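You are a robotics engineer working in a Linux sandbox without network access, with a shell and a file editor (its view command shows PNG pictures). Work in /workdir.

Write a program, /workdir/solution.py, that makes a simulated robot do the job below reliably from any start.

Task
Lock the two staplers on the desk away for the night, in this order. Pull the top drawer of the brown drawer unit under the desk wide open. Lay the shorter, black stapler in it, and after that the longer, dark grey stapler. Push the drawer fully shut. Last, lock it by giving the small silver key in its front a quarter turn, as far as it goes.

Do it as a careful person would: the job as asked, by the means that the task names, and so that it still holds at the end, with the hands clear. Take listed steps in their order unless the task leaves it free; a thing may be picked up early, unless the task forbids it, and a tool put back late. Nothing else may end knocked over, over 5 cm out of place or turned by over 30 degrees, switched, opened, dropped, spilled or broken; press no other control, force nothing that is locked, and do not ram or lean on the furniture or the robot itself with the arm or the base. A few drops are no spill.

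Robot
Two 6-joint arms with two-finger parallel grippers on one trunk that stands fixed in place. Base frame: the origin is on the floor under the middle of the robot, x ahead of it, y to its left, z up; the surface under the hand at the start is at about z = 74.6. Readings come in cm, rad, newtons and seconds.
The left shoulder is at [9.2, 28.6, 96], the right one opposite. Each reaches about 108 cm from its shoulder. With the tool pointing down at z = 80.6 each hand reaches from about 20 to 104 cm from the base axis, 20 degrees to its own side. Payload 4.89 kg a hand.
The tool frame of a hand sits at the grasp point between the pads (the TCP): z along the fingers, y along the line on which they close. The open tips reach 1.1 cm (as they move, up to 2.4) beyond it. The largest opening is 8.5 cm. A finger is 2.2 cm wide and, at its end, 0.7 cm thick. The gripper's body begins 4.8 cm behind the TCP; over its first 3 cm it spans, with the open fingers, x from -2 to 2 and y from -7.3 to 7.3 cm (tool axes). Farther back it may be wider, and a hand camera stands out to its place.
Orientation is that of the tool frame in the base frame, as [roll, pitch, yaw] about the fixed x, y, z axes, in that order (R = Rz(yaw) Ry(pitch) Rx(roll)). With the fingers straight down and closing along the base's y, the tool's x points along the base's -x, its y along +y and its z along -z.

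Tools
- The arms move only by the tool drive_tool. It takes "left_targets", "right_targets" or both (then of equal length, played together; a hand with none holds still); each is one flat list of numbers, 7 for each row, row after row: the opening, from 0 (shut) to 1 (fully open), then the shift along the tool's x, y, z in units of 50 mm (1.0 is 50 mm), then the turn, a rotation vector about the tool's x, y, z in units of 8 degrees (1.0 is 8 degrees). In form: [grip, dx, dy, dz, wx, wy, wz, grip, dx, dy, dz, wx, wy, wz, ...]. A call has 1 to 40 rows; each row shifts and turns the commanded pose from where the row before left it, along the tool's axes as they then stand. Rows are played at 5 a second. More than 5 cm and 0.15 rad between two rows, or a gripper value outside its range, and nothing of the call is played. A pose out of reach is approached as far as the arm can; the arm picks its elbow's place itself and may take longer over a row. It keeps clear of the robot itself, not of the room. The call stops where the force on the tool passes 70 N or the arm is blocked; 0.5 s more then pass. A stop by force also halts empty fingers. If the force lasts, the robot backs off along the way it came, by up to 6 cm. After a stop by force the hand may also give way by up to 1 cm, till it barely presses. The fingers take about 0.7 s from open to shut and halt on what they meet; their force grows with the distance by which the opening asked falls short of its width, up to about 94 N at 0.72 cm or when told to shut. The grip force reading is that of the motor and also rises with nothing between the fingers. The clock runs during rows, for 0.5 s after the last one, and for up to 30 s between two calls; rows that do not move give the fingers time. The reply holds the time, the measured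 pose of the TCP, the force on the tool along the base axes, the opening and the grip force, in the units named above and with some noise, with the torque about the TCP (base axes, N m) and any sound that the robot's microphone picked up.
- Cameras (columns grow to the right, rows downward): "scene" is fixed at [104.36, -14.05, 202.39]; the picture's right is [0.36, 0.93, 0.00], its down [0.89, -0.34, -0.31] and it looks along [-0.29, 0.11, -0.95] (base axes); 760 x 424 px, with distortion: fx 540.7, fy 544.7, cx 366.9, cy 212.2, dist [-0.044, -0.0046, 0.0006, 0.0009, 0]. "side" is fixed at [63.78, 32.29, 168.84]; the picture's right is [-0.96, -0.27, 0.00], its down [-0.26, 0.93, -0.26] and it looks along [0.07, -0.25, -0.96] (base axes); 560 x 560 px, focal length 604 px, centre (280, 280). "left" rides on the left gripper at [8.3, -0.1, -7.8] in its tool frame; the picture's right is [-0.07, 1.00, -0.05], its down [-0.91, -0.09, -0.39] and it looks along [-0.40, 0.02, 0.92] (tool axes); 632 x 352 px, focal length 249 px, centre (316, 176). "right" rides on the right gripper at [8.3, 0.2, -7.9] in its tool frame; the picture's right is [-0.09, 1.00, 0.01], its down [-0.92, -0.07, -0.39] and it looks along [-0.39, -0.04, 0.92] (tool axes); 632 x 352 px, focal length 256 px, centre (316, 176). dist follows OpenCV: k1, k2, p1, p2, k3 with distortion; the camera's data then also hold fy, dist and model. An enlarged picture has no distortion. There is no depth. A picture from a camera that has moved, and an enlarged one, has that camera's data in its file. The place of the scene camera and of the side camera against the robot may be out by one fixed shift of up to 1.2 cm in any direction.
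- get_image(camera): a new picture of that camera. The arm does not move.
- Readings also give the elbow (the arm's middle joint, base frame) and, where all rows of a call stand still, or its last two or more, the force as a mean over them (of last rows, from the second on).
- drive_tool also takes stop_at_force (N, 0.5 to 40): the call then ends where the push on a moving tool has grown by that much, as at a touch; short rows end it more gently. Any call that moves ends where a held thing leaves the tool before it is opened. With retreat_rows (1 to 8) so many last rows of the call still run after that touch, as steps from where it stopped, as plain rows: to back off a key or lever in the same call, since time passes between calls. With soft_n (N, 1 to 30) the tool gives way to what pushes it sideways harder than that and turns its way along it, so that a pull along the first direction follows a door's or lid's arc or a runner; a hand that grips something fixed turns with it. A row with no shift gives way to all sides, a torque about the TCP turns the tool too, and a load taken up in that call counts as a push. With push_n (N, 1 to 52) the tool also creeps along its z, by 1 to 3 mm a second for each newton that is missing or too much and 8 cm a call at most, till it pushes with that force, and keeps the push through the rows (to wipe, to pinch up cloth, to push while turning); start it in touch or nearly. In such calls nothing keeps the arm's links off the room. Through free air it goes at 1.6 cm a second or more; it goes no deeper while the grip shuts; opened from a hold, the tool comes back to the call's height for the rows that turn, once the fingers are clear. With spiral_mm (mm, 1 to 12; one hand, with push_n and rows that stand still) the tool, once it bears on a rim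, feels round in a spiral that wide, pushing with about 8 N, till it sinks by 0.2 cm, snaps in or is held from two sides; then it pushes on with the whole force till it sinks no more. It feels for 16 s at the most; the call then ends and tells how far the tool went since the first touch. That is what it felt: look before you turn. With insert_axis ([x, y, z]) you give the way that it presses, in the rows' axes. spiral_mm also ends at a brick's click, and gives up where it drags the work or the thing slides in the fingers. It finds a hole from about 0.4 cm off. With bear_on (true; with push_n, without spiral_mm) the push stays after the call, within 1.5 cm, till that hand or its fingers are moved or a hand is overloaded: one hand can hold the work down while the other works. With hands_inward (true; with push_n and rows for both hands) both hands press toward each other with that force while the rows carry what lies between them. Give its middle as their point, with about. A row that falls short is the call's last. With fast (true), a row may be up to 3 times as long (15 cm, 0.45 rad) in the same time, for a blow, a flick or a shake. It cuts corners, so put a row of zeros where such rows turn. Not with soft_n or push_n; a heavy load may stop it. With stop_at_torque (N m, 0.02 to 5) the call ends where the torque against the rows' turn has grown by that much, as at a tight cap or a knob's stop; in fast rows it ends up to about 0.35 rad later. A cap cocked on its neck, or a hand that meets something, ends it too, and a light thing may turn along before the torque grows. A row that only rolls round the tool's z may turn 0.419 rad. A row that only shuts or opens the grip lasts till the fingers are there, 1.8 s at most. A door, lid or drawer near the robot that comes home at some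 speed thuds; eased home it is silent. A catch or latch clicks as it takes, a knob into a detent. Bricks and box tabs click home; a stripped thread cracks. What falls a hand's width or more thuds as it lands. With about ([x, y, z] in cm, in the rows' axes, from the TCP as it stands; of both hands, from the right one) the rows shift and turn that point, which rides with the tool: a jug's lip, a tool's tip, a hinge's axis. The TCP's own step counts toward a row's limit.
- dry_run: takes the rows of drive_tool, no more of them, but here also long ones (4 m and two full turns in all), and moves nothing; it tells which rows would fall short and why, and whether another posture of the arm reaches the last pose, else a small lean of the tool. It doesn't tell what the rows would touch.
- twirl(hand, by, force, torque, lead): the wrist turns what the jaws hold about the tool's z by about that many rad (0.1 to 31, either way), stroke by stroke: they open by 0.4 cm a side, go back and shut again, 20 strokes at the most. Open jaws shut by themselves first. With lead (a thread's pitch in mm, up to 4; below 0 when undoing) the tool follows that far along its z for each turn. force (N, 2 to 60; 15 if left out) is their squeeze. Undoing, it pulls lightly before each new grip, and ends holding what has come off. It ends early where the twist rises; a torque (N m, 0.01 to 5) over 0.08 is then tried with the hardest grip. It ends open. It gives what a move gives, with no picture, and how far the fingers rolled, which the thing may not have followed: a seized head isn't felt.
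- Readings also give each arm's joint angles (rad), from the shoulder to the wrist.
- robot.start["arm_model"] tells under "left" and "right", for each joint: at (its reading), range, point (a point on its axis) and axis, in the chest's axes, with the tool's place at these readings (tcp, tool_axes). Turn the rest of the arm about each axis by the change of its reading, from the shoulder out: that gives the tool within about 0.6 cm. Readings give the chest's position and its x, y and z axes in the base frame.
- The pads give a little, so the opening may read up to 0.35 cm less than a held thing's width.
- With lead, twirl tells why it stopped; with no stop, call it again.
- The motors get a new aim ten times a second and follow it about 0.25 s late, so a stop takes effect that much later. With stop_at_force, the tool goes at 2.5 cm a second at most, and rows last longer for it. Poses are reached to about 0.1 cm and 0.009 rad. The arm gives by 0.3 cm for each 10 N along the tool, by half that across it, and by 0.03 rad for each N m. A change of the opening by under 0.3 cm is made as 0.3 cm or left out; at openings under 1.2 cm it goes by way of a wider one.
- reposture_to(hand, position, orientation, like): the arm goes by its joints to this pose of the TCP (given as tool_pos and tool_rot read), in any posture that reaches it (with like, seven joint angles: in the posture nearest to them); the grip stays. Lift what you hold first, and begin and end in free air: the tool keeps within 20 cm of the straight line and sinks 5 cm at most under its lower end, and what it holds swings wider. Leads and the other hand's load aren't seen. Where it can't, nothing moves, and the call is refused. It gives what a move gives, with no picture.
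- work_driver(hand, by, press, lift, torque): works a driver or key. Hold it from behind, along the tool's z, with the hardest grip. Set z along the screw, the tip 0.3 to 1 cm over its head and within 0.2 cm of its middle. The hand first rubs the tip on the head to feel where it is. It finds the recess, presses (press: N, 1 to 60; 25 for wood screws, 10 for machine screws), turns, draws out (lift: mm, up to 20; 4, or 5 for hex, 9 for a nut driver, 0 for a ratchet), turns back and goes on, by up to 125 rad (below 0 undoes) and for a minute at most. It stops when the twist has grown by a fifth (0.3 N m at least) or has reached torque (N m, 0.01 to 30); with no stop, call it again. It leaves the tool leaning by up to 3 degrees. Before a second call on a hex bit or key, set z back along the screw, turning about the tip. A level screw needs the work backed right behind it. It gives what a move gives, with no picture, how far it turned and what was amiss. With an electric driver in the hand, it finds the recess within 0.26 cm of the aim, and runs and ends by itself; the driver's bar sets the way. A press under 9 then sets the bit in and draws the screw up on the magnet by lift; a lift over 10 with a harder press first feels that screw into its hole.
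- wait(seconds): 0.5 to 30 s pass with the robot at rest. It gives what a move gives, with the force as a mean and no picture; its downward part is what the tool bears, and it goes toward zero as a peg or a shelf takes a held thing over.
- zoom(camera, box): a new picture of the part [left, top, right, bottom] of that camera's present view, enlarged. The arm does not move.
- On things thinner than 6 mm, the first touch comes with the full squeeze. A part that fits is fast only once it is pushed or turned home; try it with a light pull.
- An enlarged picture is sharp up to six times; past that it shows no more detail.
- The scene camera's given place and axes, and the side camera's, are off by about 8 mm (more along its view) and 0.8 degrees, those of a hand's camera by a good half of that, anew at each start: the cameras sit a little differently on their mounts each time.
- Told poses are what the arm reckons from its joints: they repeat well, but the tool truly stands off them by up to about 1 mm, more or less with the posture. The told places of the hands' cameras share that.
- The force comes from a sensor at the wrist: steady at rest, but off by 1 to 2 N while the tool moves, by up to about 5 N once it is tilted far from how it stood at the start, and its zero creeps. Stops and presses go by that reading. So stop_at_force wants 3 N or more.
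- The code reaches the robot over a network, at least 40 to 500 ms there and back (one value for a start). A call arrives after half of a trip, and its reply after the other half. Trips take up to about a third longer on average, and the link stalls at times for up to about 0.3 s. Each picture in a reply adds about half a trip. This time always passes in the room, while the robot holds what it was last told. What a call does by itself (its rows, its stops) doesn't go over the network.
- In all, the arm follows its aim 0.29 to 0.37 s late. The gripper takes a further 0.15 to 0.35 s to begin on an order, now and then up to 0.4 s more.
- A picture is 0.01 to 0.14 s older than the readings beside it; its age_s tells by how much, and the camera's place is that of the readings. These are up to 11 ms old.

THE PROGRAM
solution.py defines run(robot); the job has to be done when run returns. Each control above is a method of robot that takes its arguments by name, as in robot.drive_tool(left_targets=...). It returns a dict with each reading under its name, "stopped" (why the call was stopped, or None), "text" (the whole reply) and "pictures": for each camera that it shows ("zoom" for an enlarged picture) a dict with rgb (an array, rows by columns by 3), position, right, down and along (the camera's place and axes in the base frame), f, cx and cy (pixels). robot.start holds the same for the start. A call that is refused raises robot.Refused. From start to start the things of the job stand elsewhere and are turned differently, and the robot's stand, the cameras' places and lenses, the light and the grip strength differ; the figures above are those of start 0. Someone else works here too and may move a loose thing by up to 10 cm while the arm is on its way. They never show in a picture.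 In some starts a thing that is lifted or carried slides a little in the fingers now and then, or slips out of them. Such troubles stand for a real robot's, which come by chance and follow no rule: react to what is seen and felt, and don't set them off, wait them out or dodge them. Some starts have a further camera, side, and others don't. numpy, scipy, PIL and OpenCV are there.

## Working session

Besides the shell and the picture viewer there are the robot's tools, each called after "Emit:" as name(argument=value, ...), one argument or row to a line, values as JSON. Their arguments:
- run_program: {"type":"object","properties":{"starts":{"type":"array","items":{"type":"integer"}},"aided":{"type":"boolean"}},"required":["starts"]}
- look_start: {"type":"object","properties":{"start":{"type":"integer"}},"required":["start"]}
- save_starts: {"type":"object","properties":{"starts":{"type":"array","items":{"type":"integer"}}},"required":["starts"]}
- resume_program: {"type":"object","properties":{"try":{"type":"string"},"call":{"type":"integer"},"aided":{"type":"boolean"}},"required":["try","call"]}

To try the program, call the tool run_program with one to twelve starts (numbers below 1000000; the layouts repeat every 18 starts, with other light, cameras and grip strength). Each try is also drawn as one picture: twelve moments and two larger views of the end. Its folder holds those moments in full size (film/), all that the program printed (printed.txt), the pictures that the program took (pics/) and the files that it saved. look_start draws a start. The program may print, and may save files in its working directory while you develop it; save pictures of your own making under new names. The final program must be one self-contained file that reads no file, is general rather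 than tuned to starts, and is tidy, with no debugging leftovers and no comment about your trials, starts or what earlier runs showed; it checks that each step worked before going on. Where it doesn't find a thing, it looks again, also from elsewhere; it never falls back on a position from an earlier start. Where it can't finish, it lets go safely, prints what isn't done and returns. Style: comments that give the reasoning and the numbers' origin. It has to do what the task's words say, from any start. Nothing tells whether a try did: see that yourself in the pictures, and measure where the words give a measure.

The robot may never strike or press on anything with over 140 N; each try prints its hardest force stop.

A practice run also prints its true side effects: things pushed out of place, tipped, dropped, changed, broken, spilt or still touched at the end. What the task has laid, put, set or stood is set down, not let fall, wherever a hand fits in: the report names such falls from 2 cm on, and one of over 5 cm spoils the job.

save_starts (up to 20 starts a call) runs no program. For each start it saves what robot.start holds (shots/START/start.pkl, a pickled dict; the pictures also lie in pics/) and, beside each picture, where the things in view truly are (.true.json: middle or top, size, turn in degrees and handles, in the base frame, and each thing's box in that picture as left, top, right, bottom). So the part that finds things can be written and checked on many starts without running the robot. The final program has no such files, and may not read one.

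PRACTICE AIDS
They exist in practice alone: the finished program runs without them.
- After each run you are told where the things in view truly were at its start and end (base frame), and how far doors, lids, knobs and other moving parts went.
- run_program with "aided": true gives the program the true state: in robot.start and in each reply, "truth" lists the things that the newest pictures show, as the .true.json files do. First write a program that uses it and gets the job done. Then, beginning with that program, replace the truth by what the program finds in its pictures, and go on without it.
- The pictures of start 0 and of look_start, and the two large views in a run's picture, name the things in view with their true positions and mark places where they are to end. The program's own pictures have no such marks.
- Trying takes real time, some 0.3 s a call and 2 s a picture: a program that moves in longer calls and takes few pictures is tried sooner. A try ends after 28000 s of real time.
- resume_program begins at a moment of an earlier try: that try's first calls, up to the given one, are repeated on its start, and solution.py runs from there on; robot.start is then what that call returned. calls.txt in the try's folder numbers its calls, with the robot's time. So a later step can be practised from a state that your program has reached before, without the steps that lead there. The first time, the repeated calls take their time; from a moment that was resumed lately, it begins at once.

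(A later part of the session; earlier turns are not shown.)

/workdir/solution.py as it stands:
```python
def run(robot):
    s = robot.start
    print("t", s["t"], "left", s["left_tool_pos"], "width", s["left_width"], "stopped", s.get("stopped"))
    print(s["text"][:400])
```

Emit:
resume_program(
  try="023_start9215",
  call=59,
)

```text
start 9215: the program ran to its end; ended at 143 s after 0 calls; force stops 0; side effects: none; picture: runs/024_start9215/film.png
truly, at the start (base frame, cm): top drawer middle [113.7, 25.2, 50.2], slid to 0.0 (shut 0.0, open 35.0); black stapler middle [68.7, -33.1, 77.2], turned -35.0 degrees; grey stapler middle [62.4, -46.4, 77.2], turned 141.0 degrees; drawer key middle [90.9, 23.5, 58.5], turned to 0.0 degrees (shut 0.0, open 90.0); black stapler lever middle [69.0, -32.8, 79.7], turned to -0.0 degrees (shut 0.0, open 12.0); black stapler tray middle [69.4, -32.2, 78.2], slid to 0.02 (shut 0.0, open 8.2); black stapler magazine middle [68.5, -33.4, 78.7], turned to 0.0 degrees (shut 0.0, open 8.0); grey stapler release button middle [66.8, -40.9, 77.1], slid to -0.0 (shut 0.0, open 0.3); grey stapler magazine middle [62.7, -46.1, 78.7], turned to 0.0 degrees (shut 0.0, open 6.0); grey stapler lever middle [62.0, -47.0, 79.9], turned to -0.0 degrees (shut 0.0, open 10.0); invoice bottom sheet middle [90.2, -40.6, 75.6], its own corners [[85.5, -28.6, 75.6], [77.4, -40.9, 75.6], [94.8, -52.5, 75.6], [103.0, -40.2, 75.6]], 100% lying open; invoice top sheet middle [90.7, -40.4, 75.6], its own corners [[86.3, -28.4, 75.6], [77.8, -40.5, 75.6], [95.0, -52.5, 75.6], [103.5, -40.4, 75.6]], 100% lying open
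truly, at the end (base frame, cm): top drawer middle [86.2, 46.8, 50.2], slid to 34.98 (shut 0.0, open 35.0); black stapler middle [88.8, 50.5, 49.2], turned 52.0 degrees; top desk drawer top [87.2, 45.9, 47.6], turned -128.0 degrees; grey stapler middle [62.4, -46.4, 77.2], turned 141.0 degrees; drawer key middle [63.4, 45.1, 58.5], turned to 0.0 degrees (shut 0.0, open 90.0); black stapler lever middle [88.5, 50.8, 51.7], turned to -0.0 degrees (shut 0.0, open 12.0); black stapler magazine middle [89.1, 50.3, 50.7], turned to 0.0 degrees (shut 0.0, open 8.0); black stapler tray middle [87.9, 51.2, 50.2], slid to 0.0 (shut 0.0, open 8.2); letter scale tare button middle [44.5, -86.2, 77.5], slid to -0.0 (shut 0.0, open 0.2); wall adapter middle [91.2, 77.0, 38.9], turned -38.0 degrees; letter scale middle [54.7, -87.2, 76.5], turned -128.0 degrees; pen middle [32.8, -100.5, 76.0], turned -120.0 degrees; middle drawer middle [113.7, 25.2, 35.2], slid to 0.0 (shut 0.0, open 35.0); marker pen middle [34.7, -104.6, 76.5], turned -132.0 degrees; delivery note middle [66.6, -71.1, 75.6], its own corners [[61.9, -59.2, 75.6], [53.8, -71.6, 75.6], [71.4, -83.1, 75.6], [79.5, -70.7, 75.6]], 100% lying open; grey stapler lever middle [62.0, -47.0, 79.9], turned to -0.0 degrees (shut 0.0, open 10.0)
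truly, parts that move: top drawer slides from 0 (shut) to 350 (open) mm: 0 at the start, 0 to 350 on the way, 349.8 at the end; drawer key turns from 0 (shut) to 90 (open) degrees: 0 at the start, 0 to 0 on the way, 0 at the end; black stapler lever turns from 0 (shut) to 12 (open) degrees: -0 at the start, -0 to -0 on the way, -0 at the end; black stapler tray slides from 0 (shut) to 82 (open) mm: 0.2 at the start, 0 to 0.2 on the way, 0 at the end; black stapler magazine turns from 0 (shut) to 8 (open) degrees: 0 at the start, 0 to 0 on the way, 0 at the end; grey stapler release button slides from 0 (shut) to 3 (open) mm: -0 at the start, -0 to -0 on the way, -0 at the end; grey stapler magazine turns from 0 (shut) to 6 (open) degrees: 0 at the start, 0 to 0 on the way, 0 at the end; grey stapler lever turns from 0 (shut) to 10 (open) degrees: -0 at the start, -0 to -0 on the way, -0 at the end
t 143.0 left [88.63, 50.67, 56.64] width 2.11 stopped stopped in row 5 (left hand): the held thing left the tool; the commanded pose is now the measured one
t: 143.0
left_tool_pos: [88.63, 50.67, 56.64]
left_tool_rot: [-3.135, 0.351, 2.474]
left_wrist_force: [-0.8, -0.3, 0.0]
left_wrist_torque: [0.05, -0.08, 0.05]
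left_width: 2.11
left_finger_force: 0.0
left_joint angles: [-0.354, 1.3, 0.0, 1.133, 2.616, 1.271, -0.995]
left_elbow: [44.71, 55.6, 107.29]
right_tool_pos: [32.11, -70.45, 101.27]
right_tool_rot: [3.134, 0.0, 2.314]
right_wrist_force: [-0.2
```

Emit:
resume_program(
  try="023_start9217",
  call=42,
)

```text
start 9217: the program ran to its end; ended at 89 s after 0 calls; force stops 0; side effects: none; picture: runs/025_start9217/film.png
truly, at the start (base frame, cm): top drawer middle [108.6, 7.7, 50.4], slid to 0.0 (shut 0.0, open 35.0); black stapler middle [56.8, -36.0, 77.3], turned -4.0 degrees; grey stapler middle [60.6, -50.0, 77.3], turned -48.0 degrees; drawer key middle [85.8, 9.2, 58.6], turned to 0.0 degrees (shut 0.0, open 90.0); black stapler lever middle [56.8, -35.5, 79.9], turned to -0.0 degrees (shut 0.0, open 12.0); black stapler tray middle [56.9, -34.8, 78.4], slid to 0.02 (shut 0.0, open 8.2); black stapler magazine middle [56.8, -36.3, 78.9], turned to 0.0 degrees (shut 0.0, open 8.0); grey stapler lever middle [61.2, -49.4, 80.1], turned to -0.0 degrees (shut 0.0, open 10.0)
truly, at the end (base frame, cm): top drawer middle [84.3, 32.9, 50.4], slid to 35.0 (shut 0.0, open 35.0); black stapler middle [87.0, 36.3, 49.3], turned 44.0 degrees; top desk drawer top [85.2, 31.8, 47.7], turned -136.0 degrees; grey stapler middle [60.6, -50.0, 77.3], turned -48.0 degrees; drawer key middle [61.5, 34.4, 58.6], turned to 0.0 degrees (shut 0.0, open 90.0); black stapler lever middle [86.7, 36.7, 51.9], turned to -0.0 degrees (shut 0.0, open 12.0); black stapler magazine middle [87.2, 36.1, 50.9], turned to 0.0 degrees (shut 0.0, open 8.0); black stapler tray middle [86.2, 37.2, 50.4], slid to 0.01 (shut 0.0, open 8.2); letter scale tare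 button middle [24.3, -92.9, 77.6], slid to -0.0 (shut 0.0, open 0.2); binder clip middle [17.9, -98.6, 77.3], turned 161.0 degrees; letter scale middle [34.2, -95.3, 76.6], turned -136.0 degrees; pen middle [10.7, -105.4, 76.2], turned -128.0 degrees; delivery note middle [48.3, -81.1, 75.7], its own corners [[45.3, -68.6, 75.7], [35.6, -79.8, 75.7], [51.4, -93.6, 75.8], [61.1, -82.5, 75.7]], 100% lying open; marker pen middle [12.0, -109.7, 76.6], turned -140.0 degrees; wall adapter middle [93.6, 62.1, 39.0], turned -46.0 degrees; crumpled paper ball middle [32.1, -111.2, 77.7], turned -136.0 degrees
truly, parts that move: top drawer slides from 0 (shut) to 350 (open) mm: 0 at the start, 0 to 350 on the way, 350 at the end; drawer key turns from 0 (shut) to 90 (open) degrees: 0 at the start, 0 to 0 on the way, 0 at the end; black stapler lever turns from 0 (shut) to 12 (open) degrees: -0 at the start, -0 to -0 on the way, -0 at the end; black stapler tray slides from 0 (shut) to 82 (open) mm: 0.2 at the start, 0.1 to 0.2 on the way, 0.1 at the end; black stapler magazine turns from 0 (shut) to 8 (open) degrees: 0 at the start, 0 to 0 on the way, 0 at the end; grey stapler lever turns from 0 (shut) to 10 (open) degrees: -0 at the start, -0 to -0 on the way, -0 at the end; middle drawer slides from 0 (shut) to 350 (open) mm: 0 at the start, 0 to 0 on the way, 0 at the end; grey stapler tray slides from 0 (shut) to 82 (open) mm: 0.2 at the start, 0.2 to 0.2 on the way, 0.2 at the end
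t 88.9 left [87.25, 36.4, 69.4] width 2.2 stopped stopped in row 8 (left hand): the held thing left the tool; the commanded pose is now the measured one
t: 88.9
left_tool_pos: [87.25, 36.4, 69.4]
left_tool_rot: [-3.138, 0.347, 2.333]
left_wrist_force: [-0.2, 0.0, 1.2]
left_wrist_torque: [0.02, 0.02, 0.03]
left_width: 2.2
left_finger_force: 0.1
left_joint angles: [-0.183, 1.037, 0.0, 1.307, 2.536, 1.281, -0.963]
left_elbow: [42.1, 48.0, 117.61]
right_tool_pos: [19.82, -81.46, 101.43]
right_tool_rot: [-3.14, -0.003, 1.909]
right_wrist_force: [0.1, 0
```

Emit:
resume_program(
  try="023_start9217",
  call=110,
)

```text
start 9217: the program ran to its end; ended at 215 s after 0 calls; force stops 0; side effects: black stapler was dropped, not set down; black stapler was let fall 5 cm into its place; picture: runs/026_start9217/film.png
truly, at the start (base frame, cm): top drawer middle [108.6, 7.7, 50.4], slid to 0.0 (shut 0.0, open 35.0); black stapler middle [56.8, -36.0, 77.3], turned -4.0 degrees; grey stapler middle [60.6, -50.0, 77.3], turned -48.0 degrees; drawer key middle [85.8, 9.2, 58.6], turned to 0.0 degrees (shut 0.0, open 90.0); black stapler lever middle [56.8, -35.5, 79.9], turned to -0.0 degrees (shut 0.0, open 12.0); black stapler tray middle [56.9, -34.8, 78.4], slid to 0.02 (shut 0.0, open 8.2); black stapler magazine middle [56.8, -36.3, 78.9], turned to 0.0 degrees (shut 0.0, open 8.0); grey stapler lever middle [61.2, -49.4, 80.1], turned to -0.0 degrees (shut 0.0, open 10.0)
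truly, at the end (base frame, cm): top drawer middle [84.3, 32.9, 50.4], slid to 35.0 (shut 0.0, open 35.0); black stapler middle [87.4, 36.1, 49.3], turned 40.0 degrees; top desk drawer top [85.2, 31.8, 47.7], turned -136.0 degrees; grey stapler middle [68.9, -30.9, 77.3], turned -128.0 degrees; drawer key middle [61.5, 34.4, 58.6], turned to 0.0 degrees (shut 0.0, open 90.0); black stapler lever middle [87.1, 36.4, 51.9], turned to -0.0 degrees (shut 0.0, open 12.0); black stapler pusher middle [84.8, 39.2, 50.6], slid to 8.3 (shut 0.0, open 8.3); black stapler magazine middle [87.6, 35.9, 50.9], turned to 0.0 degrees (shut 0.0, open 8.0); black stapler tray middle [86.7, 37.0, 50.4], slid to 0.01 (shut 0.0, open 8.2); letter scale tare button middle [24.3, -92.9, 77.6], slid to -0.0 (shut 0.0, open 0.2); binder clip middle [17.9, -98.6, 77.3], turned 161.0 degrees; letter scale middle [34.2, -95.3, 76.6], turned -136.0 degrees; lock bar middle [86.4, 5.4, 38.5], slid to -0.0 (shut 0.0, open 0.6); pen middle [10.7, -105.4, 76.2], turned -128.0 degrees; delivery note middle [48.3, -81.1, 75.7], its own corners [[45.3, -68.6, 75.7], [35.6, -79.8, 75.7], [51.4, -93.6, 75.8], [61.1, -82.5, 75.7]], 100% lying open; marker pen middle [12.0, -109.7, 76.6], turned -140.0 degrees
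truly, parts that move: top drawer slides from 0 (shut) to 350 (open) mm: 0 at the start, 0 to 350 on the way, 350 at the end; drawer key turns from 0 (shut) to 90 (open) degrees: 0 at the start, 0 to 0 on the way, 0 at the end; black stapler lever turns from 0 (shut) to 12 (open) degrees: -0 at the start, -0 to -0 on the way, -0 at the end; black stapler tray slides from 0 (shut) to 82 (open) mm: 0.2 at the start, 0.1 to 0.2 on the way, 0.1 at the end; black stapler magazine turns from 0 (shut) to 8 (open) degrees: 0 at the start, 0 to 0 on the way, 0 at the end; grey stapler lever turns from 0 (shut) to 10 (open) degrees: -0 at the start, -0 to -0 on the way, -0 at the end; black stapler pusher slides from 0 (shut) to 83 (open) mm: 83 at the start, 83 to 83 on the way, 83 at the end; letter scale tare button slides from 0 (shut) to 2 (open) mm: -0 at the start, -0 to -0 on the way, -0 at the end
t 214.9 left [78.29, 31.96, 59.39] width 2.92 stopped None
t: 214.9
left_tool_pos: [78.29, 31.96, 59.39]
left_tool_rot: [-3.14, 0.345, 2.321]
left_wrist_force: [0.0, -0.1, 1.9]
left_wrist_torque: [0.08, 0.06, 0.01]
left_width: 2.92
left_finger_force: 0.1
left_joint angles: [-0.141, 1.105, 0.0, 1.567, 2.875, 1.286, -0.934]
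left_elbow: [43.7, 46.7, 115.11]
right_tool_pos: [19.73, -80.95, 100.99]
right_tool_rot: [-3.133, 0.011, 1.906]
right_wrist_force: [-0.
```

Emit:
resume_program(
  try="022_start9209",
  call=57,
)

```text
start 9209: the program ran to its end; ended at 119 s after 0 calls; force stops 0; side effects: none; picture: runs/027_start9209/film.png
truly, at the start (base frame, cm): top drawer middle [105.4, 6.8, 48.9], slid to 0.0 (shut 0.0, open 35.0); black stapler middle [84.1, -44.7, 75.9], turned 163.0 degrees; grey stapler middle [49.2, -48.2, 75.9], turned -24.0 degrees; drawer key middle [82.6, 8.0, 57.2], turned to 0.0 degrees (shut 0.0, open 90.0); black stapler release button middle [85.9, -39.0, 75.8], slid to -0.0 (shut 0.0, open 0.3); black stapler lever middle [84.0, -45.1, 78.5], turned to -0.0 degrees (shut 0.0, open 12.0); black stapler magazine middle [84.2, -44.4, 77.4], turned to 0.0 degrees (shut 0.0, open 8.0); grey stapler lever middle [49.6, -47.5, 78.7], turned to -0.0 degrees (shut 0.0, open 10.0); grey stapler tray middle [49.7, -47.2, 77.0], slid to 0.02 (shut 0.0, open 8.2); black stapler tray middle [83.8, -45.8, 77.0], slid to 0.02 (shut 0.0, open 8.2); grey stapler magazine middle [49.1, -48.5, 77.4], turned to 0.0 degrees (shut 0.0, open 6.0); invoice bottom sheet middle [73.6, -55.5, 74.3], its own corners [[70.5, -43.0, 74.3], [60.8, -54.2, 74.3], [76.7, -67.9, 74.3], [86.4, -56.8, 74.3]], 100% lying open; invoice top sheet middle [74.1, -55.4, 74.3], its own corners [[71.3, -42.8, 74.3], [61.3, -53.7, 74.3], [76.8, -67.9, 74.3], [86.8, -57.0, 74.3]], 100% lying open
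truly, at the end (base frame, cm): top drawer middle [80.9, 31.7, 48.9], slid to 34.96 (shut 0.0, open 35.0); black stapler middle [82.7, 27.9, 48.0], turned 38.0 degrees; top desk drawer top [81.8, 30.6, 46.3], turned -136.0 degrees; grey stapler middle [49.2, -48.2, 75.9], turned -24.0 degrees; drawer key middle [58.1, 32.9, 57.2], turned to 0.0 degrees (shut 0.0, open 90.0); letter scale tare button middle [22.4, -94.8, 76.2], slid to -0.0 (shut 0.0, open 0.2); binder clip middle [16.0, -100.5, 75.1], turned -116.0 degrees; letter scale middle [32.3, -97.1, 75.2], turned -136.0 degrees; black stapler tray middle [81.3, 28.5, 48.0], slid to 0.0 (shut 0.0, open 8.2); black stapler magazine middle [81.4, 27.0, 48.0], turned to 0.0 degrees (shut 0.0, open 8.0); black stapler lever middle [80.2, 27.3, 48.0], turned to -0.0 degrees (shut 0.0, open 12.0); black stapler release button middle [85.0, 22.4, 48.0], slid to -0.0 (shut 0.0, open 0.3); pen middle [8.9, -107.5, 74.8], turned -128.0 degrees; delivery note middle [46.3, -82.7, 74.3], its own corners [[43.1, -70.3, 74.3], [33.5, -81.5, 74.3], [49.4, -95.2, 74.3], [59.1, -83.9, 74.3]], 100% lying open; marker pen middle [10.3, -111.7, 75.2], turned -140.0 degrees; crumpled paper ball middle [30.4, -113.0, 76.2], turned -136.0 degrees
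truly, parts that move: top drawer slides from 0 (shut) to 350 (open) mm: 0 at the start, 0 to 350 on the way, 349.6 at the end; drawer key turns from 0 (shut) to 90 (open) degrees: 0 at the start, 0 to 0 on the way, 0 at the end; black stapler release button slides from 0 (shut) to 3 (open) mm: -0 at the start, -0 to -0 on the way, -0 at the end; black stapler lever turns from 0 (shut) to 12 (open) degrees: -0 at the start, -0 to -0 on the way, -0 at the end; black stapler magazine turns from 0 (shut) to 8 (open) degrees: 0 at the start, 0 to 0 on the way, 0 at the end; grey stapler lever turns from 0 (shut) to 10 (open) degrees: -0 at the start, -0 to -0 on the way, -0 at the end; grey stapler tray slides from 0 (shut) to 82 (open) mm: 0.2 at the start, 0.2 to 0.2 on the way, 0.2 at the end; black stapler tray slides from 0 (shut) to 82 (open) mm: 0.2 at the start, 0 to 0.2 on the way, 0 at the end
t 118.6 left [83.68, 35.09, 81.24] width 2.19 stopped stopped in row 16 (left hand): the held thing left the tool; the commanded pose is now the measured one
t: 118.6
left_tool_pos: [83.68, 35.09, 81.24]
left_tool_rot: [-3.138, 0.173, 2.348]
left_wrist_force: [0.1, -0.6, 0.0]
left_wrist_torque: [0.1, 0.0, 0.0]
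left_width: 2.19
left_finger_force: 0.3
left_joint angles: [-0.127, 0.812, 0.0, 1.333, 2.246, 1.431, -0.915]
left_elbow: [36.61, 45.19, 125.29]
right_tool_pos: [18.2, -83.63, 100.2]
right_tool_rot: [-3.138, -0.005, 1.855]
right_wrist_force: [-0.3
```

```bash
cd /workdir && cp dev/solution_final.py solution.py && md5sum solution.py && cmp solution.py runs/023_start9218/solution.py && ls runs/026_start9217 runs/026_start9217/film runs/026_start9217/pics runs/023_start9217/film; wc -l runs/026_start9217/calls.txt; paste <(sed -n 36,46p runs/023_start9217/calls.txt) <(sed -n 36,46p runs/025_start9217/calls.txt) <(sed -n 36,46p runs/026_start9217/calls.txt); echo; paste <(sed -n 56,110p runs/023_start9217/calls.txt) <(sed -n 56,110p runs/026_start9217/calls.txt)
```

```text
58dafb6fe87c2e7174935f34d23572bc  solution.py
runs/023_start9217/film:
00_0s.png
01_18s.png
02_37s.png
03_58s.png
04_79s.png
05_100s.png
06_121s.png
07_142s.png
08_174s.png
09_213s.png
10_258s.png
11_309s.png

runs/026_start9217:
calls.txt
film
film.png
printed.txt
solution.py

runs/026_start9217/film:
00_87s.png
01_92s.png
02_107s.png
03_115s.png
04_123s.png
05_143s.png
06_152s.png
07_173s.png
08_183s.png
09_194s.png
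10_215s.png
11_215s.png
110 runs/026_start9217/calls.txt
36 70.9 s drive_tool	36 70.9 s drive_tool	36 70.9 s drive_tool
37 72.5 s drive_tool	37 72.5 s drive_tool	37 72.5 s drive_tool
38 75.4 s drive_tool	38 75.4 s drive_tool	38 75.4 s drive_tool
39 78.9 s drive_tool	39 78.9 s drive_tool	39 78.9 s drive_tool
40 82.6 s drive_tool	40 82.6 s drive_tool	40 82.6 s drive_tool
41 86.7 s drive_tool	41 86.7 s drive_tool	41 86.7 s drive_tool
42 88.9 s drive_tool	42 88.9 s drive_tool	42 90.2 s drive_tool
43 90.6 s drive_tool		43 91.7 s drive_tool
44 93.1 s drive_tool		44 94.2 s drive_tool
45 93.4 s get_image		45 94.5 s get_image
46 93.9 s get_image		46 95.0 s get_image

56 110.5 s get_image	56 111.7 s get_image
57 114.0 s drive_tool	57 115.2 s drive_tool
58 114.3 s get_image	58 115.5 s get_image
59 116.2 s drive_tool	59 117.6 s drive_tool
60 117.3 s drive_tool	60 118.7 s drive_tool
61 118.0 s drive_tool	61 122.7 s drive_tool
62 119.7 s drive_tool	62 124.2 s drive_tool
63 121.2 s drive_tool	63 125.7 s drive_tool
64 121.5 s get_image	64 126.0 s get_image
65 122.0 s get_image	65 126.5 s get_image
66 122.5 s get_image	66 127.0 s get_image
67 123.0 s get_image	67 127.5 s get_image
68 128.1 s drive_tool	68 132.8 s drive_tool
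69 130.3 s drive_tool	69 135.0 s drive_tool
70 134.7 s drive_tool	70 139.5 s drive_tool
71 134.9 s get_image	71 139.7 s get_image
72 138.6 s drive_tool	72 143.4 s drive_tool
73 138.8 s get_image	73 143.6 s get_image
74 142.3 s drive_tool	74 147.2 s drive_tool
75 142.6 s get_image	75 147.4 s get_image
76 144.9 s drive_tool	76 149.5 s drive_tool
77 146.0 s drive_tool	77 150.6 s drive_tool
78 147.6 s drive_tool	78 152.1 s drive_tool
79 151.1 s drive_tool	79 155.6 s drive_tool
80 155.5 s drive_tool	80 158.8 s drive_tool
81 157.2 s drive_tool	81 160.6 s drive_tool
82 158.9 s drive_tool	82 162.3 s drive_tool
83 165.3 s drive_tool	83 168.7 s drive_tool
84 170.0 s drive_tool	84 173.3 s drive_tool
85 170.3 s get_image	85 173.7 s get_image
86 174.1 s drive_tool	86 175.5 s drive_tool
87 174.4 s get_image	87 175.8 s get_image
88 178.1 s drive_tool	88 177.5 s drive_tool
89 178.4 s get_image	89 177.8 s get_image
90 180.6 s drive_tool	90 179.7 s drive_tool
91 182.1 s drive_tool	91 181.0 s drive_tool
92 183.8 s drive_tool	92 182.7 s drive_tool
93 185.1 s drive_tool	93 184.0 s drive_tool
94 185.4 s get_image	94 184.3 s get_image
95 185.9 s get_image	95 184.8 s get_image
96 186.4 s get_image	96 185.3 s get_image
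97 186.9 s get_image	97 185.8 s get_image
98 189.2 s drive_tool	98 188.2 s drive_tool
99 190.6 s drive_tool	99 189.5 s drive_tool
100 190.8 s get_image	100 189.8 s get_image
101 194.6 s drive_tool	101 193.6 s drive_tool
102 195.0 s get_image	102 193.9 s get_image
103 198.7 s drive_tool	103 197.6 s drive_tool
104 199.0 s get_image	104 197.9 s get_image
105 201.1 s drive_tool	105 199.8 s drive_tool
106 202.5 s drive_tool	106 201.1 s drive_tool
107 205.2 s drive_tool	107 204.0 s drive_tool
108 208.7 s drive_tool	108 207.4 s drive_tool
109 212.6 s drive_tool	109 211.4 s drive_tool
110 215.2 s drive_tool	110 214.9 s drive_toolls: cannot access 'runs/026_start9217/pics': No such file or directory
```

View /workdir/runs/026_start9217/film.png

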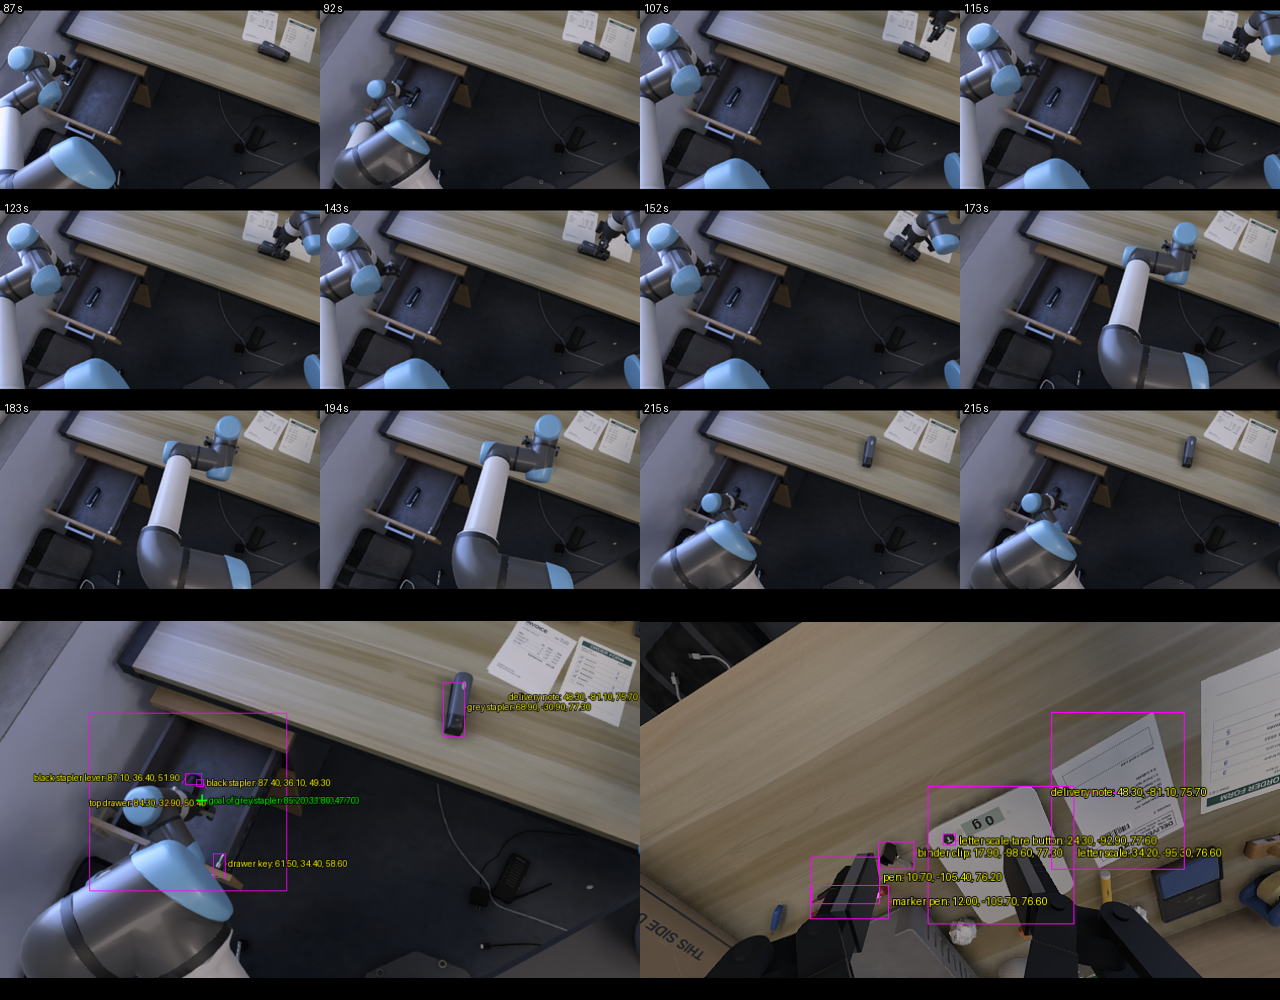

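View /workdir/runs/023_start9217/film.png

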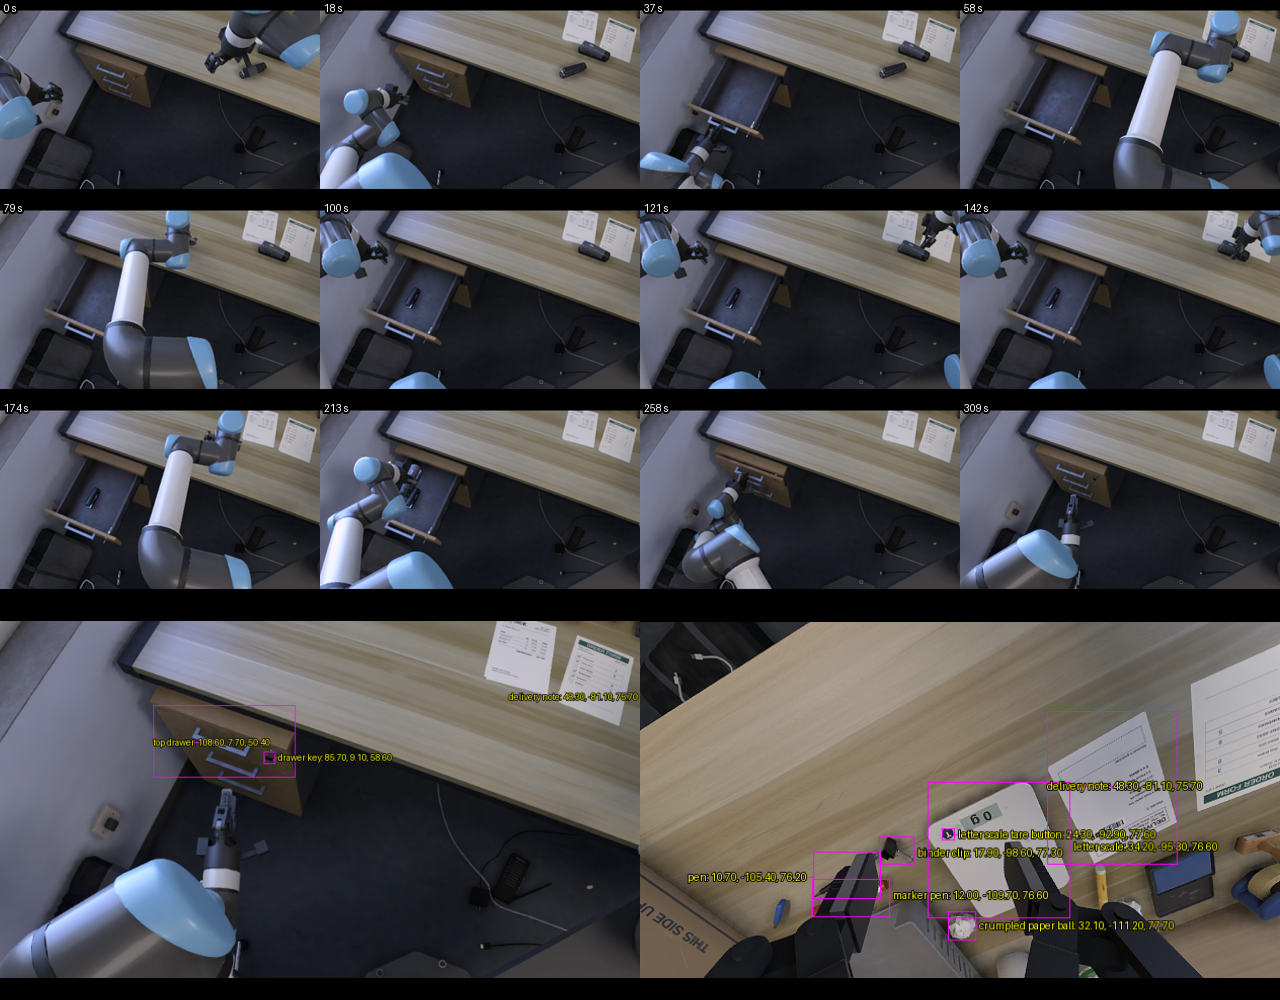

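```bash
cd /workdir && ls -d runs/*_start94* 2>/dev/null; md5sum solution.py
```

```text
runs/011_start94
58dafb6fe87c2e7174935f34d23572bc  solution.py
```

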